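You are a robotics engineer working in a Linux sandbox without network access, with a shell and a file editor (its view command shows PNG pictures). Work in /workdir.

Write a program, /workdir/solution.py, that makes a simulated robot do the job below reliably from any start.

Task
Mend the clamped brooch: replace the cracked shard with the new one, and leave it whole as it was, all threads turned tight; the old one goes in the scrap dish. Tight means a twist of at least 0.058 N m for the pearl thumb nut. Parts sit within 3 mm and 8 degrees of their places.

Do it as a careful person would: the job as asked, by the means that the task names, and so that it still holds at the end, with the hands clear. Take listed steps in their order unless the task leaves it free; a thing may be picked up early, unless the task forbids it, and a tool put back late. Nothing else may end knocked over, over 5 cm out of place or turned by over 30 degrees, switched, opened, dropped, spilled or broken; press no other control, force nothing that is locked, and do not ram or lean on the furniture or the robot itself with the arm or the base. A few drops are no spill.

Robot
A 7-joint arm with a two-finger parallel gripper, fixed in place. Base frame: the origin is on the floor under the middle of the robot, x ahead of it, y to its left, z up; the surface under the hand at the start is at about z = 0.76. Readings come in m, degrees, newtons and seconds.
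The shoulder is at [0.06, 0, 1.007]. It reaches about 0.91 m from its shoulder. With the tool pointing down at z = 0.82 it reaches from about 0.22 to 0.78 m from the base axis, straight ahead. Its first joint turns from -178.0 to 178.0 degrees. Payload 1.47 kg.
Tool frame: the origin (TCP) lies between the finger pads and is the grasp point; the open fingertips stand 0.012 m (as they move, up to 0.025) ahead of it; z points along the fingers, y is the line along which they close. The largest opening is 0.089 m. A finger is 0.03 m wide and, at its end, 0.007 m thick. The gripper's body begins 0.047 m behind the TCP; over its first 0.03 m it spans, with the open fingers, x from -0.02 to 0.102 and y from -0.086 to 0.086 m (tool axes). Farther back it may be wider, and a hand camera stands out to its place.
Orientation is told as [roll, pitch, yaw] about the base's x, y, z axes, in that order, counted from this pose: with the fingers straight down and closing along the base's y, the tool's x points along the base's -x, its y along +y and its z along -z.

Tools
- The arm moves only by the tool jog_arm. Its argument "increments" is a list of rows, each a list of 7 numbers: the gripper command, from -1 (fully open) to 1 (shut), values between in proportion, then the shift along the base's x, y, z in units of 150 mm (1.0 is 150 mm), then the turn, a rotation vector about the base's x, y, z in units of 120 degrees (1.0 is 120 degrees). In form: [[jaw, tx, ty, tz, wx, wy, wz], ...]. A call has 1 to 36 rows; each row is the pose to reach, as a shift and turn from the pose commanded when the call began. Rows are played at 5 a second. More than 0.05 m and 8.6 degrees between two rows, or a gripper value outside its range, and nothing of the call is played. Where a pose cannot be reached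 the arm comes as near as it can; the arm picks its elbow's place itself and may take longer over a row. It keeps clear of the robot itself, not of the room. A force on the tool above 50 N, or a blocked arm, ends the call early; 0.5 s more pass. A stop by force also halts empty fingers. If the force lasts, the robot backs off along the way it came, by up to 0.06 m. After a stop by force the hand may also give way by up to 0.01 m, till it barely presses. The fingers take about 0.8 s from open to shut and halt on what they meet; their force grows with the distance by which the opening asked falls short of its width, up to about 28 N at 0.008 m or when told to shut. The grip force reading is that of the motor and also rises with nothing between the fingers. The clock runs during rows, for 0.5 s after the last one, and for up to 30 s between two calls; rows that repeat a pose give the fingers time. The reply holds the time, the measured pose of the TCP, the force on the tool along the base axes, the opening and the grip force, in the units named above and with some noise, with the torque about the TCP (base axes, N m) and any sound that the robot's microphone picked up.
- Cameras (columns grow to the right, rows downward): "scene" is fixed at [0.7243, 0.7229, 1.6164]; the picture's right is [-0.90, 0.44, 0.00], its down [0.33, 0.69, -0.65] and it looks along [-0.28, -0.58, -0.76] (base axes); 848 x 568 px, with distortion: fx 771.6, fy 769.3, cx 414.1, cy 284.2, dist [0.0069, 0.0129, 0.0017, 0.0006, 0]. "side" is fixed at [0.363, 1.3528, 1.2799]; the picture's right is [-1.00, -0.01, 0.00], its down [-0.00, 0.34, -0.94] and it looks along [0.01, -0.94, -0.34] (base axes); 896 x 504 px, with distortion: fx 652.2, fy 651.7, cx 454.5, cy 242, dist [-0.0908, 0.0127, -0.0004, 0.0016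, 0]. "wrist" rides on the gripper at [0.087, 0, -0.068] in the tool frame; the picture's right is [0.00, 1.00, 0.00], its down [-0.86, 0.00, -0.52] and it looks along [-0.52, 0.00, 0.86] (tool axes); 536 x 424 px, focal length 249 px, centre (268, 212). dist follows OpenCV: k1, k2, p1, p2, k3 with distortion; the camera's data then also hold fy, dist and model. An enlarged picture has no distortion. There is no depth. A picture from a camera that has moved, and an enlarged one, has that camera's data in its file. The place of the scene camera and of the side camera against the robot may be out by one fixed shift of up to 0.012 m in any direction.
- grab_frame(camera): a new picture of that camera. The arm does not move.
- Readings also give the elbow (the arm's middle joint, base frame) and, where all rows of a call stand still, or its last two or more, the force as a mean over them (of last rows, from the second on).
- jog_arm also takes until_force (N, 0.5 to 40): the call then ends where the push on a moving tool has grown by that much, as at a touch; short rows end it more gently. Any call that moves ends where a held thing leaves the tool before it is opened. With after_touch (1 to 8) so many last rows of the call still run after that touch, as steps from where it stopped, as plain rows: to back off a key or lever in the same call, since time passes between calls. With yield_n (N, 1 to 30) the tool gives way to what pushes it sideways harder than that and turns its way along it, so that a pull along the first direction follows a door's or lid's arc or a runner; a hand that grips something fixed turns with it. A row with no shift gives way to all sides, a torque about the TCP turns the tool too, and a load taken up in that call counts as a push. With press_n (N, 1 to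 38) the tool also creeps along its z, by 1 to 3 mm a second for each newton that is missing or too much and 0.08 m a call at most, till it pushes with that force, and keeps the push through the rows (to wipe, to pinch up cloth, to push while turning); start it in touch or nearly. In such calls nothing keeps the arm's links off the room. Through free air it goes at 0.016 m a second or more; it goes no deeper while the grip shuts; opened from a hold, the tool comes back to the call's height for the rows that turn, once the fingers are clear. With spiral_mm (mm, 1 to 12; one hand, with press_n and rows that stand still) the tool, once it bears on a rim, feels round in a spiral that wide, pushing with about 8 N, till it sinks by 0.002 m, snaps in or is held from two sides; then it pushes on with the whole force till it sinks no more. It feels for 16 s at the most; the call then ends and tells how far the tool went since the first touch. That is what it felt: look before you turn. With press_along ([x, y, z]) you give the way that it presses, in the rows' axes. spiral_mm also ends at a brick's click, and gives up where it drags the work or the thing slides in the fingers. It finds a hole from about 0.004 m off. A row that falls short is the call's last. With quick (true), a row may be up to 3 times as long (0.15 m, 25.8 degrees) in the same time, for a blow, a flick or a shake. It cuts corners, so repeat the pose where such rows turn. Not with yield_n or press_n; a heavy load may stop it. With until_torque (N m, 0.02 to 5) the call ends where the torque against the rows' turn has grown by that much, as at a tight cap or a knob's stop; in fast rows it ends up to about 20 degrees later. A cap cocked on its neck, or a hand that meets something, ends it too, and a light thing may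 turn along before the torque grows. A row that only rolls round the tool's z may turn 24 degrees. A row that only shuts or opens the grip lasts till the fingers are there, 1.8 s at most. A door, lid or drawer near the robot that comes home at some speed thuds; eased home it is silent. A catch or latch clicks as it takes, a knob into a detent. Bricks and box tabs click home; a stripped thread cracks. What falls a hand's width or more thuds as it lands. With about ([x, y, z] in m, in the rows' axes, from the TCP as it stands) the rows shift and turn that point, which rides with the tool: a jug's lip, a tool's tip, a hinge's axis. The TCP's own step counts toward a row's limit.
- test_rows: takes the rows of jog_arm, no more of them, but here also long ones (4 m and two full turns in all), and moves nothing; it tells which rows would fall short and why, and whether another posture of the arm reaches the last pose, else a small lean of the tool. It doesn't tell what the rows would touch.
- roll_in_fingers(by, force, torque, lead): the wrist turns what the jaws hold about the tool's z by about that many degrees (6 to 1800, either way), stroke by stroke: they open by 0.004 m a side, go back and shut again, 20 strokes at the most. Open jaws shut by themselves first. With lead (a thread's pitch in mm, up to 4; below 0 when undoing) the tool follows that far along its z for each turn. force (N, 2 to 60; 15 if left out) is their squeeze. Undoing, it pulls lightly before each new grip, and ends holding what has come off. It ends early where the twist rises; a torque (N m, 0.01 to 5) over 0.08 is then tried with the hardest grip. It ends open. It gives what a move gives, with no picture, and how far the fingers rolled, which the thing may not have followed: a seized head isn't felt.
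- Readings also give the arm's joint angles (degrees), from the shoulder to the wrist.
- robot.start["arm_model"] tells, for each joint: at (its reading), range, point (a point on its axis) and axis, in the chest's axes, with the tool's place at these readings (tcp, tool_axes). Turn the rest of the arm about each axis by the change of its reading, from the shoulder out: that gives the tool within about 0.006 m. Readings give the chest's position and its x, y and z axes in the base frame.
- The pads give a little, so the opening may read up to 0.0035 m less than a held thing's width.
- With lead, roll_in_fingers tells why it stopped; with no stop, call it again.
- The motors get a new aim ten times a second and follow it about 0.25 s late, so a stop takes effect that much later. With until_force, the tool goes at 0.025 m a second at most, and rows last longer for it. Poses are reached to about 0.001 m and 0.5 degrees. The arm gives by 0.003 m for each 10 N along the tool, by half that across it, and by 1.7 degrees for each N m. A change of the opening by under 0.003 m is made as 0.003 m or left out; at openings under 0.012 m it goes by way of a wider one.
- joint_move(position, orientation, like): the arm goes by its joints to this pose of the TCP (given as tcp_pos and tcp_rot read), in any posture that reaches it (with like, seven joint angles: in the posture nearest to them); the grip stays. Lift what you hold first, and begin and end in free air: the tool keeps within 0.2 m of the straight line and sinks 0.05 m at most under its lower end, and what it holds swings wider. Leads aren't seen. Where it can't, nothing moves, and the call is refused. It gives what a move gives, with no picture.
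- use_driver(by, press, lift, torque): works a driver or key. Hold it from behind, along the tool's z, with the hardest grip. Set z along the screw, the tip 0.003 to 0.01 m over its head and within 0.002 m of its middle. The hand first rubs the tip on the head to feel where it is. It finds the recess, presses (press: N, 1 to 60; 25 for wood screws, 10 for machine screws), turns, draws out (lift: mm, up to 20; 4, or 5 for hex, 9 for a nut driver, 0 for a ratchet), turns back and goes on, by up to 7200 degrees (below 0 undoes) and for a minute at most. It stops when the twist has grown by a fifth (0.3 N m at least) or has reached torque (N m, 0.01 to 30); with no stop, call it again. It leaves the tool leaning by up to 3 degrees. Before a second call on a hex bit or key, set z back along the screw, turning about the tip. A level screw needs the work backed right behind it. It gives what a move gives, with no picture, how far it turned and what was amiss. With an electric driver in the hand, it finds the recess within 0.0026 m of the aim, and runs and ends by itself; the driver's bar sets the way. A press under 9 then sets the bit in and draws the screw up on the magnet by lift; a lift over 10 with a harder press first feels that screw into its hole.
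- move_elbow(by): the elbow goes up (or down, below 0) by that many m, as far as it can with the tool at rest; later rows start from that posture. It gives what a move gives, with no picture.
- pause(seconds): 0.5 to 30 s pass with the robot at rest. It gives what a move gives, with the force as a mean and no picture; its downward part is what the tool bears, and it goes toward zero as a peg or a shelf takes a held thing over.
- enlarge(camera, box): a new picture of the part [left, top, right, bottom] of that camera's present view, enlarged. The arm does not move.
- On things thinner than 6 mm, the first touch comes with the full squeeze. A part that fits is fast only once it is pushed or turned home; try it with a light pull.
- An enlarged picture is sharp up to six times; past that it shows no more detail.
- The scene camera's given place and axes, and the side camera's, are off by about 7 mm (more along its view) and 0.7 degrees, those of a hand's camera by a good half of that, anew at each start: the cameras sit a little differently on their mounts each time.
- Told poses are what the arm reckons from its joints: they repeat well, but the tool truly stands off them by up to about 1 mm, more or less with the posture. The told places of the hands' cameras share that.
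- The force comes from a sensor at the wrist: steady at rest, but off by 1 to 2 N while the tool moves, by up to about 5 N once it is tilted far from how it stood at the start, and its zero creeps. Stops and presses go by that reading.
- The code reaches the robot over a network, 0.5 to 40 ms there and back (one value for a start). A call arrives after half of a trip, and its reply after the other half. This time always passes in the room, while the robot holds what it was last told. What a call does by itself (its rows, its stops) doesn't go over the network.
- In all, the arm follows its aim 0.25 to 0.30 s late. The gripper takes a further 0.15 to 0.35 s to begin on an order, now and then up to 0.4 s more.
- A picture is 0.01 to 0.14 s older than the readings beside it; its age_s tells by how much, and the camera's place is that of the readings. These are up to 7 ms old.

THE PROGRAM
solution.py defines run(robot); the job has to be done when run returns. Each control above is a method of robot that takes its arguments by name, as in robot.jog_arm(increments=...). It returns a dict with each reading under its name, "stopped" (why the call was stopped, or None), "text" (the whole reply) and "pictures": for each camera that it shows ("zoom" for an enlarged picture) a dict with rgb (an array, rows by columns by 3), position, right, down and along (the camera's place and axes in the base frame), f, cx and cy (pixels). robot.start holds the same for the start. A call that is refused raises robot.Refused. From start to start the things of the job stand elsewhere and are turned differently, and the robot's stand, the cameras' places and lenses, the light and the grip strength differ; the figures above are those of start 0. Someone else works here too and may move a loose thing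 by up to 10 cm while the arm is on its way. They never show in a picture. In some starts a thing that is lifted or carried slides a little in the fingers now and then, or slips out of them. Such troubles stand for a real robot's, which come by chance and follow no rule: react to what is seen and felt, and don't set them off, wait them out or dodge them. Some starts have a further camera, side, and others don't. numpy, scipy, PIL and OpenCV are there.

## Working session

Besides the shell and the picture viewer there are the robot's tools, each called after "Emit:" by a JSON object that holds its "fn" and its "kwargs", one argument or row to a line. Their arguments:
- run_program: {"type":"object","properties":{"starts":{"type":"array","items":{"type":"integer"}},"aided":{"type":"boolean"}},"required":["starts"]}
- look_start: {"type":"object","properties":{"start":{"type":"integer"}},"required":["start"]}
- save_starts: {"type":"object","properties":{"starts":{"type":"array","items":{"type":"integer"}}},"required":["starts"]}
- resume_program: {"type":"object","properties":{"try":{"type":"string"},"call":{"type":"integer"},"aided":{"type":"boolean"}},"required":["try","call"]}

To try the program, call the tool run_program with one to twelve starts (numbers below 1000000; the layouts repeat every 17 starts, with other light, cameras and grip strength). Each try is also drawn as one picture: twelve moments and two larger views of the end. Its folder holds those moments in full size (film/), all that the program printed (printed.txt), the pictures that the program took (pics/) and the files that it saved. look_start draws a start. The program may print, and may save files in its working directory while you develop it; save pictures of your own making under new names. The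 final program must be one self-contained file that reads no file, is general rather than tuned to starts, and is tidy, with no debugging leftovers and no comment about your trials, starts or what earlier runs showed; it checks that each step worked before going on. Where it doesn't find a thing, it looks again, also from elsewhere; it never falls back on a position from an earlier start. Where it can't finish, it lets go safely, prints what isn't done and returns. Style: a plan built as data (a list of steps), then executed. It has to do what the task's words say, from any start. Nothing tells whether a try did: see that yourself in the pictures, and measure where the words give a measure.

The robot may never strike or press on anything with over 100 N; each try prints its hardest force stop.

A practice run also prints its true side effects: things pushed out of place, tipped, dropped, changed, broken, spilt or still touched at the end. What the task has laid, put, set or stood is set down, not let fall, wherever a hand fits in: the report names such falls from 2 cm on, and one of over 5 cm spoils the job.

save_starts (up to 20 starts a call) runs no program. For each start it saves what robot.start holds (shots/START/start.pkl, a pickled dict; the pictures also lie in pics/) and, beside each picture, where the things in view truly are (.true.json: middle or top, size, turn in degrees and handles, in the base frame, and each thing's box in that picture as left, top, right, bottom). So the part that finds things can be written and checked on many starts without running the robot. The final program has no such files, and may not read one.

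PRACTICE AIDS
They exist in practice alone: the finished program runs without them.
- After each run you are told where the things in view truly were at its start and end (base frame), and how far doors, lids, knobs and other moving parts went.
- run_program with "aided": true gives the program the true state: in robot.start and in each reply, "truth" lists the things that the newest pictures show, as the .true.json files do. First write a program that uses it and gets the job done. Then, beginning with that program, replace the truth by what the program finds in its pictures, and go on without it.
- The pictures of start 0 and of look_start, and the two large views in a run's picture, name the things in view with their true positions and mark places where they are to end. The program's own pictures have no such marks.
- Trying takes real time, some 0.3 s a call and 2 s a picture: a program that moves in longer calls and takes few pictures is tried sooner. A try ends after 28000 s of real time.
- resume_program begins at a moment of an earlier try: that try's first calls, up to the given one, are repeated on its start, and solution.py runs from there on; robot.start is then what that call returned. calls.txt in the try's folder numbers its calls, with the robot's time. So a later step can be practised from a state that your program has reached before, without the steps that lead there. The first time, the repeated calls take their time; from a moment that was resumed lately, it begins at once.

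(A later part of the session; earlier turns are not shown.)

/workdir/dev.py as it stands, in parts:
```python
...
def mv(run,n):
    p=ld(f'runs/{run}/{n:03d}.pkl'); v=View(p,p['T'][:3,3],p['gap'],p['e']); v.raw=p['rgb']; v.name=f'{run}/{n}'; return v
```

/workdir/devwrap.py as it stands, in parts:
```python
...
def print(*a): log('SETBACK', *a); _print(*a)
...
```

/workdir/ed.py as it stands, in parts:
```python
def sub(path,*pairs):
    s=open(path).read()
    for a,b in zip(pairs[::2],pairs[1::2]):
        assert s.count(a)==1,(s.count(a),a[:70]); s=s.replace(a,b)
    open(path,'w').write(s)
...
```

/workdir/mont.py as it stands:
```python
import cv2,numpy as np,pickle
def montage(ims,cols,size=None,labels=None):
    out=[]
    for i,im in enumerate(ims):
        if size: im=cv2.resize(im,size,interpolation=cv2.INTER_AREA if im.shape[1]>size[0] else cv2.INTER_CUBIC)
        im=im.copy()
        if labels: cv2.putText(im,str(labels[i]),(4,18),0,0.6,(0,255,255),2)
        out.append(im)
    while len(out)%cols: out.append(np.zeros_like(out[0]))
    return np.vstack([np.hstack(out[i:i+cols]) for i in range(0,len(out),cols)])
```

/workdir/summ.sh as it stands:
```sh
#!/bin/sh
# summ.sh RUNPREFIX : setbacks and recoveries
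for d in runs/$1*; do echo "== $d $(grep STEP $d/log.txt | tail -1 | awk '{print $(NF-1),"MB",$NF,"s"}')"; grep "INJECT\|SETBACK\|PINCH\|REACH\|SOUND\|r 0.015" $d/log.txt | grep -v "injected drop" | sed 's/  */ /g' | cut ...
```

```bash
cd /workdir && cat src/b_shapes.py src/c_vision.py
```

```text
# ---------------------------------------------------------------- shapes

def edge(corners, z, closed=True, wall=False):
    """Points along a level outline as rows of place, direction and the way that its wall faces.

    A wall's foot is seen only from the side that it faces; the outline then runs anticlockwise.
    """
    corners = np.array(corners, float)
    if closed:
        corners = np.vstack([corners, corners[:1]])
    sides = np.diff(corners, axis=0)
    ends = np.cumsum(norm(sides, axis=1))
    count = max(3, round(ends[-1] / 1.2))
    lengths = (np.arange(count) + 0.5) * ends[-1] / count
    side = np.searchsorted(ends, lengths)
    along = sides[side] / norm(sides[side], axis=1, keepdims=True)
    points = corners[side + 1] - along * (ends[side] - lengths)[:, None]
    zero = np.zeros(count)
    facing = np.c_[along[:, 1], -along[:, 0], zero] if wall else np.c_[zero, zero, zero + 1]
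    return np.c_[points * MM, zero + z * MM, along, zero, facing]


def oval(x, y, length, width=None):
    angles = np.linspace(0, 2 * np.pi, 48, endpoint=False)
    return np.c_[x + length / 2 * np.cos(angles), y + (width or length) / 2 * np.sin(angles)]


def rounded_box(x, length, width, radius):
    circle = oval(0, 0, 2 * radius)
    return circle + np.sign(circle.round(9)) * [length / 2 - radius, width / 2 - radius] + [x, 0]


def mirrored(profile):
    """The anticlockwise outline of a thing that is alike on both sides of its x axis."""
    return [(x, -y) for x, y in profile] + [(x, y) for x, y in profile[::-1] if y]


def patch(colour, spots, z):
    return colour, np.c_[spots, np.full(len(spots), z)] * MM


def block(left, right, half_width, top, y=0):
    """The corners of a box that stands on a line along x."""
    return MM * np.array(list(product((left, right), (y - half_width, y + half_width), (0, top))))


@dataclass(eq=False)
class Shape:
    """What a thing looks like: edges, colours and domes (centre, radius, lowest visible z).

    `blocks` are boxes that contain it, `tilts` the pitches and rolls in which it may come to rest,
    and `symmetry` is the turn after which it looks the same, 0 for a round thing. It counts as
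    seen in a picture where more than the share `sure` of its edges is matched.
    """
    outlines: list
    colours: list
    blocks: list
    colours_below: tuple = ()
    domes: tuple = ()
    tilts: tuple = ((0, 0),)
    symmetry: int = 360
    sure: float = 0.6

    def __post_init__(self):
        self.edges = np.vstack(self.outlines)
        points = np.vstack([self.edges[:, :3], *dict(self.colours).values()])
        self.radius = norm(points[:, :2], axis=1).max()
        self.ends = self.edges[:, 0].min(), self.edges[:, 0].max()
        self.half_width = abs(self.edges[:, 1]).max()
        self.middle = np.array([np.mean(self.ends), 0, 5 * MM])

    def spine(self, place):
        """Points along the middle of the shape, from end to end, as seen from above."""
        return apply(place, np.c_[np.linspace(*self.ends, 12), np.zeros((12, 2))])[:, :2]

    def headroom(self, place, points):
        """How far the points keep above the shape's blocks."""
        local = apply(inv(place), points)
        heights = [local[(abs(local - box.mean(0)) < np.ptp(box, axis=0) / 2 + 2 * MM)[:, :2].all(1), 2]
                   - box[:, 2].max() for box in self.blocks]
        return np.concatenate(heights).min(initial=1)

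    def edges_seen_from(self, eye):
        sight = eye - self.edges[:, :3]
        rows = self.edges[(sight * self.edges[:, 6:]).sum(1) > 0.15 * norm(sight, axis=1), :6]
        for centre, radius, lowest in self.domes:
            centre = np.multiply(centre, MM)
            sight = (eye - centre) / norm(eye - centre)
            beside = norm(np.cross(rows[:, :3] - centre, sight), axis=1) > (radius + 0.3) * MM
            rows = rows[beside | ((rows[:, :3] - centre) @ sight > 2 * MM)]
            first = np.cross(sight, [0.6, 0.8, 0])
            angles = np.linspace(0, 2 * np.pi, 36, endpoint=False)[:, None]
            out = (np.cos(angles) * first + np.sin(angles) * np.cross(sight, first)) / norm(first)
            rim = np.c_[centre + radius * MM * out, np.cross(sight, out)]
            rows = np.vstack([rows, rim[rim[:, 2] > lowest * MM]])
        return rows[:, :3], rows[:, 3:]


def moved(rows, x=0, z=0):
    return [edges + MM * np.r_[x, 0, z, np.zeros(6)] for edges in rows]


def holes(diameter, z):
    return [edge(oval(x, 0, diameter), z) for x in (-20, 20)]


SHARD_OUTLINE = [(-38.9, -9.2), (-28.7, -20.0), (-3.3, -21.9), (24.9, -18.9), (37.8, -11.0),
                 (38.6, 9.3), (30.0, 18.8), (6.7, 21.8), (-23.9, 19.8), (-37.8, 10.8)]
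SHARD_EDGES = [edge(SHARD_OUTLINE, 6.6), edge(SHARD_OUTLINE, 0.6, wall=True)]
SHARD_GLAZE = [(x, y) for x in (-28, 14, 28) for y in (-12, 12)]
SPOON_EDGES = [
    edge(mirrored([(-56, 3.35), (-42, 3.65), (-20, 6.7), (0, 6.65), (30, 7.6), (45, 9.1), (54, 6.7),
                   (58.3, 0)]), 2.7, closed=False),
    edge(mirrored([(-66, 10), (-73, 14.4), (-81, 16.3), (-88, 16.2), (-97, 14.3), (-105, 10.5),
                   (-110, 6.5), (-113, 0)]), 2.8, closed=False),
    edge(oval(47, 0, 9.9), 2.7)]
LEAF = np.array([(2.7, 7.6), (3.1, 9.3), (5.7, 12.1), (9.5, 14.4), (19.7, 15.5), (16.6, 9), (15.4, 7.6)])
SPRAY_EDGES = [edge(LEAF * [x, y], 0, closed=False) for x in (-1, 1) for y in (-1, 1)] + [
    edge(oval(0, 0, 10.2), 10), edge(oval(0, 0, 11.8), 9.5)]
NUT_EDGES = [edge(oval(0, 0, 12.5), 10.5), edge(oval(0, 0, 14.9), 10.5)]
DISH_SIDES = np.array([(x, y) for end in (-1, 1) for along in (-0.7, 0, 0.7)
                       for x, y in ((end, along), (along, end))])
DISH_AROUND_SHARD = [patch("grey", np.multiply(SHARD_OUTLINE, 1.12), 6.6)]
PLATE_EDGES = [edge(rounded_box(-27.6, 181.6, 50.1, 2), 12.5)] + [
    edge(oval(x, y, 6.4), 13.4) for x in (-110.7, 54.8) for y in (-16.9, 16.9)]
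NUT_FLANKS = [edge(oval(0, 0, 14.9)[12:37], 10.5, closed=False, wall=True),
              np.array([(0, y * MM, z * MM, 0, 0, 1, -1, 0, 0)
                        for y in (-7.45, 7.45) for z in np.linspace(0.8, 9.7, 10)])]
NUT_UNDERSIDE = [edge(oval(0, 0, diameter), 0) * np.r_[np.ones(8), -1] for diameter in (5, 14.9)]
DISH_BLOCKS = [block(-54, 54, 37, 4), block(-54, -48, 37, 15), block(48, 54, 37, 15),
               block(-54, 54, 3, 15, y=-34), block(-54, 54, 3, 15, y=34)]
CLAMP_BLOCKS = [block(-118, 63, 25, 13), block(-97, -79, 8, 33), block(-24, 24, 13, 30),
                block(-32, 32, 9, 30), block(-22, -18, 2, 50), block(18, 22, 2, 50)]

SHARD = Shape(SHARD_EDGES + holes(5.45, 6.6), [patch("teal", SHARD_GLAZE, 6.6)],
              [block(-39, 39, 22, 6.6)],
              tilts=tuple(product(range(0, 61, 15), range(-60, 61, 20))), symmetry=180)
SPOON = Shape(SPOON_EDGES + holes(4.85, 2.7),
              [patch("amber", oval(-86, 0, 7)[::8], 3),
               patch("grey", [(x, 0) for x in (-50, -35, -8, 8, 32)], 2.7)],
              [block(-66, 58, 9, 3), block(-113, -66, 16, 8)],
              tilts=tuple(product(range(-24, 25, 6), (-35, 0, 35))))
SPRAY = Shape(SPRAY_EDGES + [edge(rounded_box(0, 56.9, 13.1, 6.55), 2.2)] + holes(4.85, 2.2),
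              [patch("blue", oval(0, 0, 5)[::8], 11.5)],
              [block(-28.5, 28.5, 15.5, 2.2), block(-6, 6, 6, 12.5)],
              tilts=tuple(product(range(0, 61, 15), range(-50, 51, 25))), symmetry=180)
NUT = Shape(NUT_EDGES + NUT_FLANKS + NUT_UNDERSIDE + [edge(oval(0, 0, 15), 0, wall=True)],
            [patch("grey", oval(0, 0, 6)[::8], 14), patch("wood", oval(0, 0, 14)[::6], 8)],
            [block(-7.5, 7.5, 7.5, 16)], (patch("wood", oval(0, 0, 9)[::6], 0),),
            domes=(((0, 0, 9.3), 6.74, 11),), tilts=((0, 0), (90, 0), (130, 0), (180, 0)), symmetry=0, sure=0.74)
DISH = Shape([edge(rounded_box(0, 108.1, 73.2, 9.6), 14.8), edge(rounded_box(0, 60, 16.3, 0.1), 4)],
             [patch("grey", DISH_SIDES * [48, 30], 14.8), patch("wood", DISH_SIDES * [60, 43], 14.8)],
             DISH_BLOCKS, symmetry=180)
BROOCH = Shape(PLATE_EDGES + moved(SHARD_EDGES, z=30) + moved(SPOON_EDGES, z=37)
               + moved(SPRAY_EDGES, z=40) + moved(NUT_EDGES, 20, 43) + moved(NUT_EDGES, -20, 43),
               [patch("teal", [(x, y) for x in (-30, 28) for y in (-12, 12)], 36.6),
                patch("amber", oval(-86, 0, 7)[::8], 40)],
               CLAMP_BLOCKS, domes=tuple(((x, 0, 52.3), 6.74, 54) for x in (-20, 20)), sure=0.5)
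# ---------------------------------------------------------------- pictures

WRIST_MOUNT = np.array([[0.0, -0.856, -0.517, 0.0865],
                        [1.0, 0.0, 0.0, 0.0],
                        [0.0, -0.517, 0.856, -0.0678],
                        [0.0, 0.0, 0.0, 1.0]])
MOUNT_FREEDOM = (3, 3, 6, 0.6, 0.6, 0.6)
FLAT = (5, 5, 0, 0, 0, 8)
FLAT_AT_ANY_HEIGHT = (5, 5, 10, 0, 0, 8)


def ramp(value, low, high):
    return np.clip((value - low) / (high - low), 0, 1)


def colour_map(rgb, colour):
    """How well each pixel shows the named colour, from 0 to 1."""
    red, green, blue = np.moveaxis(np.log(rgb + 8), -1, 0)
    warm, yellow = red - green, green - blue
    if colour == "teal":
        return ramp(warm, -0.1, -0.35) * ramp(yellow, 0.45, 0.25)
    if colour == "blue":
        return ramp(yellow, 0.05, -0.15) * ramp(warm, -0.5, -0.3)
    if colour == "amber":
        return ramp(warm, 0.27, 0.4)
    if colour == "grey":
        return ramp(yellow, 0.4, 0.25) * ramp(abs(warm), 0.35, 0.2)
    return ramp(yellow, 0.25, 0.4) * ramp(warm, -0.1, 0.0)


def gradients(rgb):
    lab = cv2.cvtColor(rgb / 255, cv2.COLOR_RGB2Lab) * np.float32([1, 1.5, 1.5])
    return [cv2.Scharr(lab, cv2.CV_32F, dx, 1 - dx) / 32 for dx in (1, 0)]


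def sample(image, pixels):
    if not pixels.size:
        return np.zeros(pixels.shape[:-1] + image.shape[2:])
    pixels = np.float32(np.clip(pixels, -1e4, 1e4))
    return cv2.remap(image, pixels[..., 0], pixels[..., 1], cv2.INTER_LINEAR)


class View:
    """A picture with its camera. Wrist pictures also know the tool's place and the fingers' gap."""

    def __init__(self, picture, tcp=None, gap=None, mount_error=np.zeros(6)):
        self.rgb = cv2.GaussianBlur(np.float32(picture["rgb"]), (0, 0), 0.8)
        self.gradients = gradients(self.rgb)
        self.focal = np.array([picture["f"], picture.get("fy", picture["f"])])
        self.centre = np.array([picture["cx"], picture["cy"]]) - 0.5
        self.distortion = picture.get("dist")
        self.told = pose(*picture["position"])
        axes = np.transpose([picture["right"], picture["down"], picture["along"]])
        self.told[:3, :3] = Rotation.from_matrix(axes).as_matrix()
        self.gap = gap
        if tcp is not None:
            self.tool = self.told @ inv(WRIST_MOUNT)
            self.tool[:3, 3] = tcp
            self.told[:3, 3] = apply(self.tool, WRIST_MOUNT[:3, 3])
        self.correct(mount_error)

    def correct(self, mount_error):
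        self.camera = self.told @ nudge(mount_error)
        self.clear = np.zeros(self.rgb.shape[:2], np.float32)
        self.clear[2:-2, 2:-2] = 1
        if self.gap is not None:
            for points in hand_blocks(self.gap):
                self.hide(apply(self.tool, points))

    def hide(self, points):
        """Leave out the part of the picture that lies within these points."""
        outline = cv2.convexHull(np.int32(self.project(points)))
        cv2.fillConvexPoly(self.clear, outline, 0)

    def project(self, points, camera=None):
        seen = apply(inv(self.camera if camera is None else camera), points)
        flat = seen[..., :2] / np.maximum(seen[..., 2:], 1e-3)
        if self.distortion is not None:
            k1, k2, p1, p2 = self.distortion[:4]
            r2 = np.minimum((flat ** 2).sum(-1, keepdims=True), 1.0)
            flat = (flat * (1 + k1 * r2 + k2 * r2 ** 2) + r2 * [p2, p1]
                    + 2 * flat * (flat @ [p2, p1])[..., None])
        return flat * self.focal + self.centre

    def pixels_per_mm(self, point):
        return self.focal[0] * MM / norm(point - self.camera[:3, 3])

    def from_above(self, xs, ys, z):
        """The picture and its clear part, laid out on a level plane."""
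        pixels = self.project(np.stack([*np.meshgrid(xs, ys), np.full((len(ys), len(xs)), z)], -1))
        shrink = self.pixels_per_mm([xs.mean(), ys.mean(), z]) * (xs[1] - xs[0]) / MM
        rgb = cv2.GaussianBlur(self.rgb, (0, 0), 0.4 * shrink) if shrink > 1.5 else self.rgb
        return sample(rgb, pixels), sample(self.clear, pixels)


def hand_blocks(gap):
    """Points, in the tool frame, that fill boxes around the fingers and the gripper's body."""
    inner, tip = gap / 2 - 0.0005, finger_reach(gap)
    spans = [((-0.02, 0.036), (-0.09, 0.09), (-0.06, -0.047))]
    for side in (-1, 1):
        spans += [((-0.016, 0.016), (side * inner, side * (inner + 0.009)), (tip - 0.04, tip + 0.001)),
                  ((-0.014, 0.014), (side * inner, side * (inner + 0.016)), (tip - 0.05, tip - 0.014)),
                  ((-0.016, 0.016), (side * (inner + 0.002), side * 0.07), (-0.06, tip - 0.04))]
    return [np.array(list(product(*(np.linspace(*ends, 5) for ends in span)))) for span in spans]


# ---------------------------------------------------------------- matching shapes

def edge_matches(view, shape, place, reach):
    """Seek each visible edge point of the shape within `reach` mm across its edge.

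    Returns the points in the shape's frame, the pixels found, the edges' normals and weights.
    """
    points, tangents = shape.edges_seen_from(apply(inv(place), view.camera[:3, 3]))
    pixels = view.project(apply(place, points))
    seen = sample(view.clear, pixels[None])[0] > 0.99
    points, tangents, pixels = points[seen], tangents[seen], pixels[seen]
    if not seen.any():
        return points, pixels, pixels, np.zeros(0)
    along = view.project(apply(place, points + tangents * MM)) - pixels
    normals = along[:, ::-1] * [1, -1] / norm(along, axis=1, keepdims=True)
    span = max(1.5, reach * view.pixels_per_mm(place[:3, 3]))
    offsets = np.linspace(-span - 0.5, span + 0.5, 2 * math.ceil(2 * span) + 3)
    probes = pixels[:, None] + offsets[:, None] * normals[:, None]
    gx, gy = (sample(gradient, probes) for gradient in view.gradients)
    nx, ny = normals.T[:, :, None, None]
    strength = np.sqrt(np.maximum(((gx * nx + gy * ny) ** 2 - (gx * ny - gy * nx) ** 2).sum(-1), 0))
    before, here, after = strength[:, :-2], strength[:, 1:-1], strength[:, 2:]
    weight = ramp(here, 0.5, 2.5) * (here >= before) * (here > after)
    merit = weight * here ** 0.3 * np.exp(-(offsets[1:-1] / span) ** 2)
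    best = np.arange(len(points)), merit.argmax(1)
    bend = np.maximum(2 * here[best] - before[best] - after[best], 1e-6)
    fraction = np.clip((after[best] - before[best]) / (2 * bend), -0.5, 0.5)
    offset = offsets[1:-1][best[1]] + fraction * (offsets[1] - offsets[0])
    return points, pixels + offset[:, None] * normals, normals, weight[best]


def align(views, shape, place, freedom, reaches=(3, 2, 1.2, 0.8, 0.6), mount_error=None):
    """Fit the shape's pose, and the camera mount's error if one is given, to the pictures' edges.

    `freedom` is how far each of the six parts of a nudge, and then of the error, is likely to go.
    Returns the pose, the mount's error and the share of the visible edges that were matched.
    """
    freedom = np.array(freedom, float)
    free = np.flatnonzero(freedom)
    values = np.r_[np.zeros(6), np.zeros(6) if mount_error is None else mount_error]

    def misses(values, matches):
        result = []
        for view, (points, found, normals, _) in zip(views, matches):
            camera = None if mount_error is None else view.told @ nudge(values[6:])
            pixels = view.project(apply(place @ nudge(values[:6]), points), camera)
            result.append(((pixels - found) * normals).sum(1) / view.pixels_per_mm(place[:3, 3]))
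        return np.concatenate(result)

    for reach in reaches:
        matches = [edge_matches(view, shape, place @ nudge(values[:6]), reach) for view in views]
        weights = np.concatenate([match[3] for match in matches])
        if len(weights) < 12:
            return place, values[6:], 0.0
        slopes = np.transpose([misses(values + 0.01 * np.eye(12)[i], matches) for i in free])
        slopes = (slopes - misses(values, matches)[:, None]) / 0.01
        for _ in range(4):
            miss = misses(values, matches)
            trust = weights / (1 + (miss / (0.3 * reach)) ** 2) / 0.5 ** 2
            prior = freedom[free] ** -2
            values[free] -= np.linalg.solve(slopes.T * trust @ slopes + np.diag(prior),
                                            slopes.T @ (trust * miss) + prior * values[free])
        if mount_error is not None:
            for view in views:
                view.correct(values[6:])
    tolerance = max(0.4, 0.8 / min(view.pixels_per_mm(place[:3, 3]) for view in views))
    matched = weights * np.exp(-(misses(values, matches) / tolerance) ** 2 / 2)
    return place @ nudge(values[:6]), values[6:], matched.mean()


def colour_match(view, colours, place):
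    """How well the visible parts of some patches show their colours, from 0 to 1."""
    shares = []
    for colour, points in colours:
        pixels = view.project(apply(place, points))[None]
        seen = sample(view.clear, pixels)[0] > 0.99
        if seen.any():
            shares.append(colour_map(sample(view.rgb, pixels)[0][seen], colour).mean())
    return float(np.mean(shares)) if shares else 0.0


class Search:
    """Scores a shape all over a square around a point, by the edges and colours that views show."""

    def __init__(self, views, shape, centre, radius, cell):
        self.views, self.shape, self.centre, self.cell = views, shape, centre, cell
        self.half, self.border = math.ceil(radius / cell), math.ceil(shape.radius / cell) + 6
        self.spacing, self.levels = max(cell, 1.5 * MM), {}

    def evidence(self, level):
        """Maps of the support, at a level, for each colour and for edges in six directions.

        An edge counts against the direction across it, which gives six more directions.
        """
        if level not in self.levels:
            steps = np.arange(-self.half - self.border, self.half + self.border + 1) * self.cell
            maps = self.levels[level] = defaultdict(float)
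            for view in self.views:
                rgb, clear = view.from_above(self.centre[0] + steps, self.centre[1] + steps,
                                             self.centre[2] + level * self.spacing)
                clear = cv2.erode(np.float32(clear > 0.99), np.ones((3, 3))) / len(self.views)
                gx, gy = gradients(rgb)
                edges = np.dstack([(gx * gx - gy * gy).sum(-1), 2 * (gx * gy).sum(-1)])
                edges *= (clear / (norm(edges, axis=-1) + 3.0 ** 2))[..., None]
                edges = cv2.GaussianBlur(edges, (0, 0), 0.7)
                for direction, angle in enumerate(np.radians(range(0, 180, 30))):
                    maps[direction] += edges @ np.float32([math.cos(angle), math.sin(angle)])
                for colour, _ in self.shape.colours:
                    maps[colour] += colour_map(rgb, colour) * clear
        return self.levels[level]

    def scores(self, place):
        """The score of the shape at this pose, shifted by each whole number of cells."""
        eye = np.mean([view.camera[:3, 3] for view in self.views], axis=0)
        points, tangents = self.shape.edges_seen_from(apply(inv(place), eye))
        every = max(1, len(points) // 80)
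        lines = tangents[::every] @ place[:3, :3].T
        directions = np.round(np.arctan2(lines[:, 0], -lines[:, 1]) * 12 / np.pi) % 12
        terms = [(points[::every], (directions % 6).tolist(),
                  np.where(directions < 6, 1, -1) / max(len(lines), 30))]
        for colour, spots in self.shape.colours:
            share = 0.5 / len(spots) / len(self.shape.colours)
            terms.append((spots, repeat(colour), repeat(share)))
        size = 2 * self.half + 1
        score = np.zeros((size, size), np.float32)
        for spots, kinds, shares in terms:
            cells = np.round((apply(place, spots) - self.centre)
                             / [self.cell, self.cell, self.spacing])
            cells[:, :2] = np.clip(cells[:, :2] + self.border, 0, 2 * self.border)
            for (x, y, level), kind, share in zip(cells.astype(int).tolist(), kinds, shares):
                support = self.evidence(level)[kind][y:y + size, x:x + size]
                cv2.scaleAdd(support, share, score, score)
        return score

    def best(self, starts, count):
        """The best distinct spots for any of these poses above the centre, as scores and poses."""
        best = np.full((2 * self.half + 1,) * 2, -9, np.float32)
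        which = np.zeros(best.shape, int)
        for index, start in enumerate(starts):
            score = self.scores(start)
            which[score > best] = index
            best = np.maximum(best, score)
        result = []
        for _ in range(count):
            row, column = np.unravel_index(best.argmax(), best.shape)
            shift = pose((column - self.half) * self.cell, (row - self.half) * self.cell)
            result.append((float(best[row, column]), shift @ starts[which[row, column]]))
            cv2.circle(best, (int(column), int(row)), max(3, round(6 * MM / self.cell)), -9, -1)
        return result


def turned(place, yaws):
    """The pose turned about the vertical through its origin."""
    origin = pose(*place[:3, 3])
    return [origin @ pose(yaw=yaw) @ inv(origin) @ place for yaw in yaws]


def find(view, shape, around, radius, turn, freedom=FLAT):
    """Scored fits of the shape within `radius` and `turn` degrees of a pose, the best first."""
    cell = np.clip(min(shape.radius / 25, radius / 40), 1 * MM, 2 * MM)
    turn = min(turn, shape.symmetry / 2)
    yaws = np.linspace(-turn, turn, 1 + 2 * math.ceil(math.radians(turn) * shape.radius / cell / 2))
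    freedom = freedom if shape.symmetry else freedom[:5] + (0,)

    def merit(fit):
        return fit[2] + 0.3 * colour_match(view, shape.colours, fit[0])

    heights = np.unique(np.array([-1.2, -0.6, 0, 0.6, 1.2]) * freedom[2] * MM)
    starts = [raised(start, height) for start in turned(around, yaws) for height in heights]
    found = Search([view], shape, around[:3, 3], radius, cell).best(starts, 3)
    fits = [align([view], shape, start, freedom) for start in [around, *(fit[1] for fit in found)]]
    best, *rest = sorted(fits, key=merit, reverse=True)
    beside = [align([view], shape, best[0] @ pose(x * MM, y * MM), freedom, (1, 0.8, 0.6, 0.6))
              for x, y in ((-1, 0), (1, 0), (0, -1), (0, 1))]
    return [(score, place) for place, _, score in [max([best, *beside], key=merit), *rest]]


def fit_freely(views, shape, place):
    """Fit all of a shape's pose to views from different sides. The score counts colours too."""
    turns = (10, 10, 10) if shape.symmetry else (10 * (45 < tilt_of(place) < 160), 0, 0)
    place, _, score = align(views, shape, place, (5, 5, 5, *turns), (4, 3, 2, 2, 1.2, 0.8, 0.6))
    colours = shape.colours_below if tilt_of(place) > 110 else shape.colours
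    hues = np.mean([colour_match(view, colours, place) for view in views])
    return 0.75 * score + 0.25 * hues, place


def find_anyhow(views, shape, centre, radius):
    """Scored fits of a shape that may be tilted or lie on something above a point, the best first."""
    cell = np.clip(shape.radius / 15, 1.5 * MM, 3 * MM)
    yaws = np.arange(0, 360, min(15, math.degrees(2 * cell / shape.radius)))
    search, found = Search(views, shape, centre, radius, cell), []
    for pitch, roll in shape.tilts:
        tilted = pose(*centre, pitch=pitch, roll=roll)
        heights = apply(tilted, shape.edges[:, :3])[:, 2] - centre[2]
        lifts = np.arange(-heights.min(), max(55 * MM - heights.mean(), MM - heights.min()), 2 * cell)
        starts = [start for lift in lifts for start in turned(raised(tilted, lift), yaws)]
        found += search.best(starts, max(2, 12 // len(shape.tilts)))
    return best_first(fit_freely(views, shape, place) for _, place in best_first(found)[:16])


def best_first(fits):
    return sorted(fits, key=lambda fit: -fit[0])


def clearances(views, xs, ys, z):
    """For each cell of a level grid, how far the bare table around it extends.

    Bare table is plain, and has the hue and about the saturation that most of the wood has.
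    """
    votes = np.zeros((len(ys), len(xs)))
    for view in views:
        rgb, clear = view.from_above(xs, ys, z)
        tint = cv2.GaussianBlur(np.diff(np.log(rgb + 8), axis=-1), (0, 0), 1) @ [1, 1j]
        wooden = (clear > 0.99) & (colour_map(rgb, "wood") > 0.5)
        if wooden.any():
            change = tint / complex(np.median(tint[wooden].real), np.median(tint[wooden].imag)) - 1
            plain = norm(np.concatenate(gradients(rgb), -1), axis=-1) < 4
            alike = wooden & plain & (abs(change.real) < 0.27) & (abs(change.imag) < 0.09)
            votes += np.where(alike, 1, -0.9) * (clear > 0.99)
    bare = cv2.medianBlur(np.uint8(votes > 0), 5)
    _, labels = cv2.connectedComponents(bare, connectivity=4)
    table = labels == np.bincount(labels[bare > 0], minlength=2).argmax()
    return cv2.distanceTransform(np.pad(np.uint8(table), 1), cv2.DIST_L2, 5)[1:-1, 1:-1] * (xs[1] - xs[0])


def calibrate(views, brooch):
    """The brooch's pose and the wrist camera's mount error, from its apparent pose in each view."""
    marks = MM * np.array([[-90, 0, 35], [40, 20, 35], [40, -20, 35], [0, 0, 55]])
    sightings = [find(view, BROOCH, brooch, 0.02, 4, FLAT_AT_ANY_HEIGHT)[0] for view in views]
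    targets = [(view, view.project(apply(seen, marks)), ramp(score, 0.2, 0.6) ** 2 / 3)
               for view, (score, seen) in zip(views, sightings)]

    def misses(values):
        place = brooch @ pose(values[0] * MM, values[1] * MM, yaw=values[2])
        return np.concatenate([values[3:] / MOUNT_FREEDOM] + [
            trust * (view.project(apply(place, marks), view.told @ nudge(values[3:])) - seen).ravel()
            for view, seen, trust in targets])

    values = least_squares(misses, np.zeros(9), loss="soft_l1").x
    brooch = brooch @ pose(values[0] * MM, values[1] * MM, yaw=values[2])
    for view in views:
        view.correct(values[3:])
    return align(views, BROOCH, brooch, FLAT + MOUNT_FREEDOM, (2, 1.5, 1, 0.8, 0.6, 0.6), values[3:])
```

```bash
cd /workdir && ./summ.sh 033; for s in 423 409; do echo ==== $s; grep -n -B14 -A6 "PINCH\|slid in" runs/033_start$s/log.txt | sed 's/  */ /g' | cut -c1-170; done
```

```text
== runs/033_start408 306 MB 820.7 s
SETBACK mount leaf spray: the leaf spray has been moved
 ANYHOW r 0.015 [0.69, 0.69, 0.48, 0.43, 0.39] [419.7 33. 765.5] yaw 93 tilt 0 n [ 0.6 -0.3 100. ]
 PINCH at [0. 0. 6.7] open 27 roll 0 turn -45 lay 0 room 4.6
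SETBACK The brooch is mended.
== runs/033_start409 297 MB 790.5 s
SETBACK mount spoon: the spoon slid in the fingers
SETBACK The brooch is mended.
== runs/033_start411 306 MB 912.3 s
SETBACK mount new shard: stopped in row 7: the held thing left the tool; the commanded pose is now the measured one
SETBACK mount new shard: the new shard is not squarely between the fingers
 ANYHOW r 0.015 [0.38, 0.38, 0.36, 0.36, 0.36] [284.2 347.9 782.4] yaw -97 tilt 29 n [ -5.9 -48.6 87.2]
 ANYHOW r 0.015 [0.41, 0.4, 0.39, 0.39, 0.39] [283.2 341.4 782. ] yaw -96 tilt 13 n [ -6.5 -22.2 97.3]
 ANYHOW r 0.015 [0.83, 0.83, 0.83, 0.83, 0.83] [283.2 330.2 776.3] yaw 84 tilt 1 n [ 1.1 -0.7 100. ]
 PINCH at [ 0. -0. 6.7] open 27 roll 0 turn -45 lay 0 room 4.6
SETBACK The brooch is mended.
== runs/033_start413 306 MB 758.8 s
SETBACK The brooch is mended.
== runs/033_start416 297 MB 747.6 s
SETBACK The brooch is mended.
== runs/033_start418 297 MB 751.0 s
SETBACK The brooch is mended.
== runs/033_start423 297 MB 787.2 s
 PINCH at [0. 0. 6.7] open 27 roll 0 turn -45 lay 0 room 4.6
SETBACK The brooch is mended.
== runs/033_start424 306 MB 792.7 s
 PINCH at [ 0. -0. 6.7] open 27 roll 0 turn -45 lay 0 room 4.6
SETBACK The brooch is mended.
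==== 423
285- jog 234 456.5 1 [] z 83.5 e [0.7 0.4 0.6] F [0.0, -0.1, -0.2] w 0.0119 27.0 
286- LOOK 34 call 235
287- find SPRAY [0.86, 0.86, 0.34, 0.34] 0.8 [500.7 414.2 814.8] [ 0.1 0.1 -0.1]
288- jog 236 460.3 16 ['until_force'] z 68.6 e [ 0.4 -0.2 3.7] F [0.2, -0.4, 0.0] w 0.0119 27.2 stopped in row 16: the force on the tool changed by as much 
289- jog 237 461.5 1 [] z 68.5 e [ 0.4 -0.2 -0.1] F [0.2, -0.1, -0.5] w 0.0188 0.0 
290- jog 238 462.9 4 [] z 98.6 e [-0.2 0. 0. ] F [-0.1, 0.1, -0.5] w 0.0188 0.1 
291- jog 239 464.0 2 [] z 150.6 e [ 0.2 -0.2 0.4] F [-0.1, -0.1, -0.4] w 0.0188 0.0 
292- jog 240 465.7 1 [] z 150.5 e [ 0.1 -0.1 0.3] F [0.1, -0.1, -0.5] w 0.0884 0.1 
293- LOOK 35 call 241
294- find SPRAY [0.85, 0.85, 0.28, 0.28] 0.88 [500.5 413.4 800.2] [-0.2 -0.5 -0.1]
295-STEP screw on inner nut after call 241 MB 297 465.7
296- jog 242 467.8 3 [] z 111.3 e [0.3 0.4 1.1] F [0.2, 0.1, 0.0] w 0.0884 0.0 
297- LOOK 36 call 243
298- find NUT [0.96, 0.96, 0.43, 0.18] 0.81 [572.8 351.6 760.2] [-0.1 0.3 0. ]
299: PINCH at [0. 0. 6.7] open 27 roll 0 turn -45 lay 0 room 4.6
300- jog 244 469.5 1 [] z 109.8 e [ 0.1 0.6 -0.4] F [-0.2, 0.1, -0.3] w 0.0267 0.0 
301- jog 245 471.3 6 [] z 97.4 e [-0.5 0.4 -0.8] F [-0.1, 0.0, 0.0] w 0.0267 0.0 
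302- jog 246 472.3 2 [] z 56.7 e [-0.3 0.2 -0.2] F [0.1, 0.2, -0.2] w 0.0267 0.1 
303- jog 247 478.0 26 ['until_force'] z 26.2 e [-0.5 0.1 -0.7] F [0.0, 0.2, -0.3] w 0.0267 0.1 
304- jog 248 479.4 1 [] z 27.1 e [-0.7 0.1 0.2] F [-0.1, 0.1, -0.1] w 0.0148 26.8 
305- jog 249 482.4 8 [] z 50.2 e [ 0.3 -0.4 -0.7] F [0.1, 0.3, -0.5] w 0.0148 27.0 
==== 409
255- LOOK 28 call 211
256- find SPOON [0.85, 0.85, 0.24, 0.2] 1.0 [409.7 323.1 762.2] [ 0.4 -0.4 -0.5]
257- jog 212 424.4 9 [] z 52.8 e [-0.6 -0.2 -0.2] F [0.1, -0.5, -0.2] w 0.0071 24.0 
258- jog 213 425.3 2 [] z 97.5 e [-0.3 0.2 -0.7] F [0.1, -0.1, -0.4] w 0.0071 23.7 
259- jog 214 427.2 6 [] z 97.3 e [-0.8 0.3 -0.9] F [0.0, -0.2, -0.6] w 0.0064 23.7 
260- jog 215 427.9 1 [] z 78.2 e [ 0.2 0.7 -0.5] F [0.4, 0.0, -0.5] w 0.0064 23.0 
261- LOOK 29 call 216
262- find SPOON [0.62, 0.62, 0.58, 0.25] 0.94 [499.8 512. 813.4] [-1.4 -0.5 -0.3]
263- jog 217 429.1 1 [] z 97.7 e [-0.5 -0.2 -0.5] F [0.1, -0.2, -0.1] w 0.0064 23.3 
264- jog 218 430.9 6 [] z 97.8 e [-0.4 -0.4 -0.4] F [0.4, 0.1, -0.3] w 0.0064 23.5 
265- jog 219 431.8 2 [] z 46.8 e [-0.3 0.1 0.3] F [0.2, -0.2, -0.6] w 0.0064 23.7 
266- jog 220 435.3 24 ['until_force'] z 31.6 e [ 0.3 0.1 13.1] F [0.3, 0.0, 0.1] w 0.0064 23.6 stopped in row 15: the force on the tool changed by as much 
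267- jog 221 437.0 1 [] z 31.6 e [0.4 0.1 0. ] F [0.5, 0.0, 0.0] w 0.014 0.1 
268- jog 222 438.3 4 [] z 61.7 e [-0.1 0.2 0.1] F [0.0, -0.6, -0.3] w 0.014 0.0 
269:SETBACK mount spoon: the spoon slid in the fingers
270- jog 223 439.4 1 [] z 61.7 e [-0.1 0.2 0.1] F [-0.2, -0.5, -0.3] w 0.02 0.1 
271- jog 224 440.5 3 [] z 98.2 e [-0.4 0. 0. ] F [0.3, -0.6, 0.0] w 0.02 0.0 
272- jog 225 441.6 2 [] z 112.2 e [-0.5 -0.2 0. ] F [0.2, -0.4, -0.7] w 0.02 0.1 
273- jog 226 443.1 1 [] z 111.6 e [-0.7 0.4 -0.6] F [0.4, -0.1, -0.4] w 0.0888 0.0 
274- LOOK 30 call 227
275- find SPOON [0.89, 0.89, 0.5, 0.47] 0.94 [409.9 331.1 762.2] [-0.4 -0.8 -0.4]
```

```bash
cd /workdir && ls runs/033_start423 runs/033_start423/film | head -100 | tr '\n' ' '; grep -n -B12 -A22 "left the tool" runs/033_start411/log.txt | sed 's/  */ /g' | cut -c1-190 | head -60; cat show.py
```

```text
runs/033_start423: 001.pkl 002.pkl 003.pkl 004.pkl 005.pkl 006.pkl 007.pkl 008.pkl 009.pkl 010.pkl 011.pkl 012.pkl 013.pkl 014.pkl 015.pkl 016.pkl 017.pkl 018.pkl 019.pkl 020.pkl 021.pkl 022.pkl 023.pkl 024.pkl 025.pkl 026.pkl 027.pkl 028.pkl 029.pkl 030.pkl 031.pkl 032.pkl 033.pkl 034.pkl 035.pkl 036.pkl 037.pkl 038.pkl 039.pkl 040.pkl 041.pkl 042.pkl 043.pkl 044.pkl 045.pkl 046.pkl 047.pkl calls.txt film film.png log.txt pics printed.txt solution.py state00_0.pk state01_2.pk state02_12.pk state03_24.pk state04_26.pk state05_28.pk state06_28.pk state07_77.pk state08_127.pk state09_141.pk state10_155.pk state11_179.pk state12_200.pk state13_221.pk state14_241.pk state15_298.pk state16_340.pk state17_352.pk state18_364.pk state19_367.pk  runs/033_start423/film: 00_0s.png 01_24s.png 02_49s.png 03_104s.png 04_148s.png 05_192s.png 06_238s.png 07_305s.png 08_382s.png 09_506s.png 10_637s.png 11_789s.png 215- jog 179 386.4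 6 [] z 120.9 e [-0.2 0. 0.1] F [0.3, -0.1, -0.3] w 0.0888 0.1 
216- LOOK 21 call 180
217- find SHARD [0.92, 0.92, 0.41, 0.34] 1.0 [282.4 329.2 770.8] [ 0.2 0.1 -0. ]
218- jog 181 387.9 1 [] z 121.0 e [ 0.6 -0.4 0.2] F [0.5, 0.1, -0.3] w 0.0576 0.0 
219- jog 182 388.9 2 [] z 98.2 e [0.4 0.8 0.1] F [0.4, 0.0, -0.4] w 0.0576 0.1 
220- jog 183 389.6 1 [] z 60.0 e [0.3 0.8 0.6] F [0.6, 0.5, -0.6] w 0.0576 0.1 
221- jog 184 394.4 21 ['until_force'] z 35.1 e [ 0.7 -0.3 -0.3] F [0.2, 0.0, -0.1] w 0.0576 0.0 
222- LOOK 22 call 185
223- find SHARD [0.89, 0.89, 0.19, 0.19] 0.92 [282.7 329.4 770.8] [ 0.2 -0.3 0.1]
224- jog 186 396.4 1 [] z 35.3 e [ 0.6 -0.3 -0.1] F [0.3, 0.0, 0.1] w 0.044 27.4 
225- LOOK 23 call 187
226- find SHARD [0.86, 0.85, 0.41, 0.32] 0.89 [283.1 329.1 770.8] [-0.1 -0.7 -0.4]
227: jog 188 398.1 8 [] z 54.1 e [ 0.4 -0. -5.3] F [0.3, 0.0, -0.3] w 0.0317 1.2 stopped in row 7: the held thing left the tool; the commande
228:SETBACK mount new shard: stopped in row 7: the held thing left the tool; the commanded pose is now the measured one
229- jog 189 399.1 2 [] z 97.9 e [-0.3 0. -0.2] F [0.4, -0.1, -0.5] w 0.0 20.4 
230- jog 190 400.7 5 [] z 97.8 e [ 0.1 -0.3 -0.3] F [0.2, -0.2, 0.0] w 0.0 20.7 
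231- jog 191 401.5 1 [] z 79.1 e [-0.7 0.4 0.5] F [0.3, 0.4, -0.1] w 0.0 20.5 
232-SETBACK mount new shard: the new shard is not squarely between the fingers
233- jog 192 402.8 1 [] z 78.7 e [ 0.1 -0.3 0.1] F [0.4, 0.1, -0.2] w 0.0061 0.0 
234- jog 193 403.8 2 [] z 97.7 e [-0. -0.4 -0.4] F [0.2, 0.1, -0.4] w 0.0061 0.1 
235- jog 194 405.9 8 [] z 169.8 e [-0.3 -0.2 -0.3] F [0.4, 0.3, -0.4] w 0.0061 0.0 
236- jog 195 407.3 1 [] z 170.0 e [-0.4 -0.1 -0.1] F [0.4, 0.2, -0.4] w 0.0888 0.0 
237- LOOK 24 call 196
238- jog 197 409.5 8 [] z 170.3 e [-0.5 0. 0.2] F [0.6, -0.6, -0.7] w 0.0888 0.1 
239- LOOK 25 call 198
240- jog 199 411.9 8 [] z 169.9 e [-0.1 -0.3 -0.2] F [0.6, -0.2, -0.3] w 0.0888 0.0 
241- LOOK 26 call 200
242- ANYHOW r 0.1 [0.49, 0.45, 0.44, 0.43, 0.42] [292.8 369.6 794.6] yaw -120 tilt 55 n [-80.9 -11.9 57.6]
243- jog 201 421.0 15 [] z 129.7 e [-0.1 -0.1 -0.4] F [0.6, 0.0, -0.1] w 0.0888 0.1 
244- LOOK 27 call 202
245- jog 203 423.2 8 [] z 129.8 e [ 0.1 0. -0.3] F [0.5, -0.2, -0.3] w 0.0888 0.1 
246- LOOK 28 call 204
247- jog 205 425.4 8 [] z 129.8 e [-0. 0. -0.3] F [0.4, 0.3, -0.4] w 0.0888 0.0 
248- LOOK 29 call 206
249- ANYHOW r 0.015 [0.38, 0.38, 0.36, 0.36, 0.36] [284.2 347.9 782.4] yaw -97 tilt 29 n [ -5.9 -48.6 87.2]
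250- jog 207 432.9 15 [] z 170.0 e [ 0.1 0.4 -0.1] F [0.6, -0.1, -0.3] w 0.0888 0.0 
import sys,glob,pickle,cv2
from mont import montage
# show.py cols w  pattern...
cols=int(sys.argv[1]); w=int(sys.argv[2]); F=[f for p in sys.argv[3:] for f in sorted(glob.glob(p))]
cv2.imwrite('v/a.png',montage([pickle.load(open(f,'rb'))['rgb'][...,::-1] for f in F],cols,(w,w*424//536),[f.split('start')[1][:-4] for f in F]))
```

View /workdir/runs/033_start423/film.png

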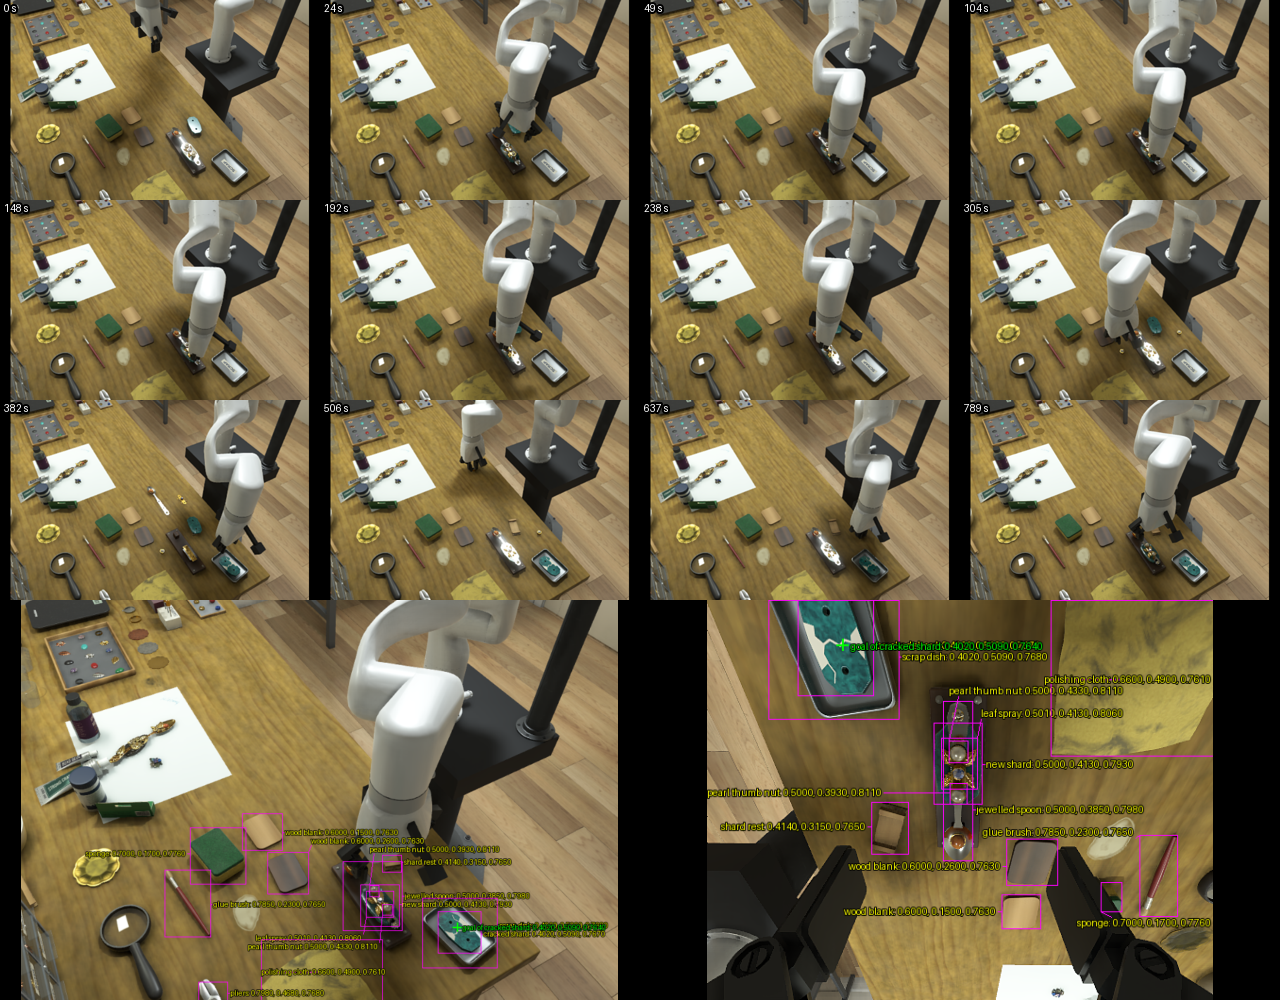

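```bash
cd /workdir && cat ed.py && python3 - <<'E'
from ed import *
sub('src/c_vision.py', "((-0.016, 0.016), (side * (inner + 0.002), side * 0.07), (-0.06, tip - 0.04))]",
 "((-0.016, 0.016), (side * (inner + 0.002), side * (inner + 0.044)), (-0.06, tip - 0.04))]")
E
cat dev.py | head -40; ls runs | tail -30; ls runs/033_start423/pics | head -5
```

```text
def sub(path,*pairs):
    s=open(path).read()
    for a,b in zip(pairs[::2],pairs[1::2]):
        assert s.count(a)==1,(s.count(a),a[:70]); s=s.replace(a,b)
    open(path,'w').write(s)
def between(path,a,b,new):
    s=open(path).read(); i=s.index(a); j=s.index(b,i); open(path,'w').write(s[:i]+new+s[j:])
import pickle,glob,json,time,sys
exec(''.join(open(f).read() for f in sorted(glob.glob('src/*.py'))))
from mont import montage
def ld(f): return pickle.load(open(f,'rb'))
def mk(f,e=np.zeros(6)):
    p=ld(f); v=View(p,p['T'][:3,3],p['gap'],e); v.truth=p.get('truth'); v.name=f; v.raw=p['rgb']; return v
def tpose(v,name,mid,near=None):
    L=[t for t in v.truth if t['name']==name and 'centre' in t] or [t for t in v.truth if t['name']==name]
    if not L: return None
    if near is not None: L.sort(key=lambda t:norm(np.array(t['centre'])-near))
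    t=L[0]; return pose(*t.get('centre',t.get('top')),t['yaw']+180)@pose(*-np.array(mid))
def draw(v,shape,place,im=None,scale=1,col=(255,0,255)):
    if im is None:
        im=cv2.resize(v.raw[...,::-1],None,fx=scale,fy=scale,interpolation=cv2.INTER_CUBIC)
        m=cv2.resize(v.clear,None,fx=scale,fy=scale)<.5; im[m]=im[m]//2+np.uint8([0,0,50])
    P,_=shape.edges_seen_from(apply(inv(place),v.camera[:3,3]))
    for x,y in (v.project(apply(place,P))+.5)*scale-.5:
        if 0<=x<im.shape[1]-1 and 0<=y<im.shape[0]-1: im[round(y),round(x)]=col; 
        if scale>=1.5 and 0<=x<im.shape[1]-2 and 0<=y<im.shape[0]-2: im[round(y):round(y)+2,round(x):round(x)+2]=col
    return im
def rect(v,place,z,ur,vr,res):
    u=np.arange(ur[0],ur[1],res); w=np.arange(vr[1],vr[0],-res)
    G=np.stack([*np.meshgrid(u,w),np.full((len(w),len(u)),z)],-1)*MM
    q=v.project(apply(place,G)); return sample(np.float32(v.raw),q),sample(v.clear,q)
def gridlines(im,ur,vr,res,step=10):
    im=np.ascontiguousarray(np.clip(im,0,255).astype(np.uint8)); o=im.copy()
    for u in range(int(np.ceil(ur[0]/step))*step,ur[1],step):
        x=int(round((u-ur[0])/res)); cv2.line(o,(x,0),(x,9999),(255,0,255),1); cv2.putText(im,str(u),(x+2,12),0,0.45,(255,255,255),1)
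    for v in range(int(np.ceil(vr[0]/step))*step,vr[1],step):
        y=int(round((vr[1]-v)/res)); cv2.line(o,(0,y),(9999,y),(255,0,255),1); cv2.putText(im,str(v),(0,y-2),0,0.45,(255,255,255),1)
    return cv2.addWeighted(im,.7,o,.3,0)
FULL=[f'runs/020_start{s}' for s in (0,4,11,13)]
np.set_printoptions(suppress=True,precision=2,linewidth=170)
def mv(run,n):
    p=ld(f'runs/{run}/{n:03d}.pkl'); v=View(p,p['T'][:3,3],p['gap'],p['e']); v.raw=p['rgb']; v.name=f'{run}/{n}'; return v
028_start212
028_start214
028_start216
028_start218
028_start222
029_start201
030_start306
030_start307
030_start310
030_start314
030_start316
030_start317
030_start318
030_start320
031_start323
031_start331
031_start333
031_start334
032_start340
032_start344
032_start348
032_start350
033_start408
033_start409
033_start411
033_start413
033_start416
033_start418
033_start423
033_start424
000_scene.json
000_scene.png
000_side.json
000_side.png
000_wrist.json
```

```bash
cd /workdir && export OMP_NUM_THREADS=1 OPENBLAS_NUM_THREADS=1 && cat > t19.py <<'E'
from dev import *
L=[]
for n in range(1,48):
    v=mv('033_start423',n); L.append((n,round(v.gap*1000),round(v.focal[0])))
print(L)
pick=sorted([l for l in L if l[1]<60],key=lambda l:l[2])[:5]+[L[-1]]
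ims=[]
for n,g,f in pick:
    v=mv('033_start423',n); im=np.clip(v.raw[...,::-1]*1.6,0,255).astype(np.uint8).copy()
    c,_=cv2.findContours(np.uint8(v.clear>.5),cv2.RETR_LIST,cv2.CHAIN_APPROX_NONE); cv2.drawContours(im,c,-1,(0,0,255),1); ims.append(im)
cv2.imwrite('v/a.png',montage(ims,3,(480,380),[str(p) for p in pick]))
E
python3 t19.py
```

```text
[(1, 89, 436), (2, 89, 280), (3, 89, 281), (4, 89, 280), (5, 88, 601), (6, 88, 438), (7, 88, 401), (8, 88, 436), (9, 88, 436), (10, 88, 580), (11, 88, 448), (12, 15, 1242), (13, 15, 1160), (14, 12, 614), (15, 7, 249), (16, 44, 480), (17, 44, 446), (18, 44, 376), (19, 89, 580), (20, 89, 577), (21, 89, 580), (22, 58, 478), (23, 44, 478), (24, 44, 478), (25, 89, 699), (26, 89, 342), (27, 18, 249), (28, 7, 249), (29, 7, 249), (30, 89, 380), (31, 89, 713), (32, 20, 614), (33, 12, 614), (34, 12, 614), (35, 88, 902), (36, 88, 1248), (37, 89, 1242), (38, 22, 1161), (39, 15, 1161), (40, 15, 1171), (41, 89, 1236), (42, 22, 1248), (43, 15, 1248), (44, 15, 1248), (45, 15, 1161), (46, 15, 1257), (47, 89, 523)]
```

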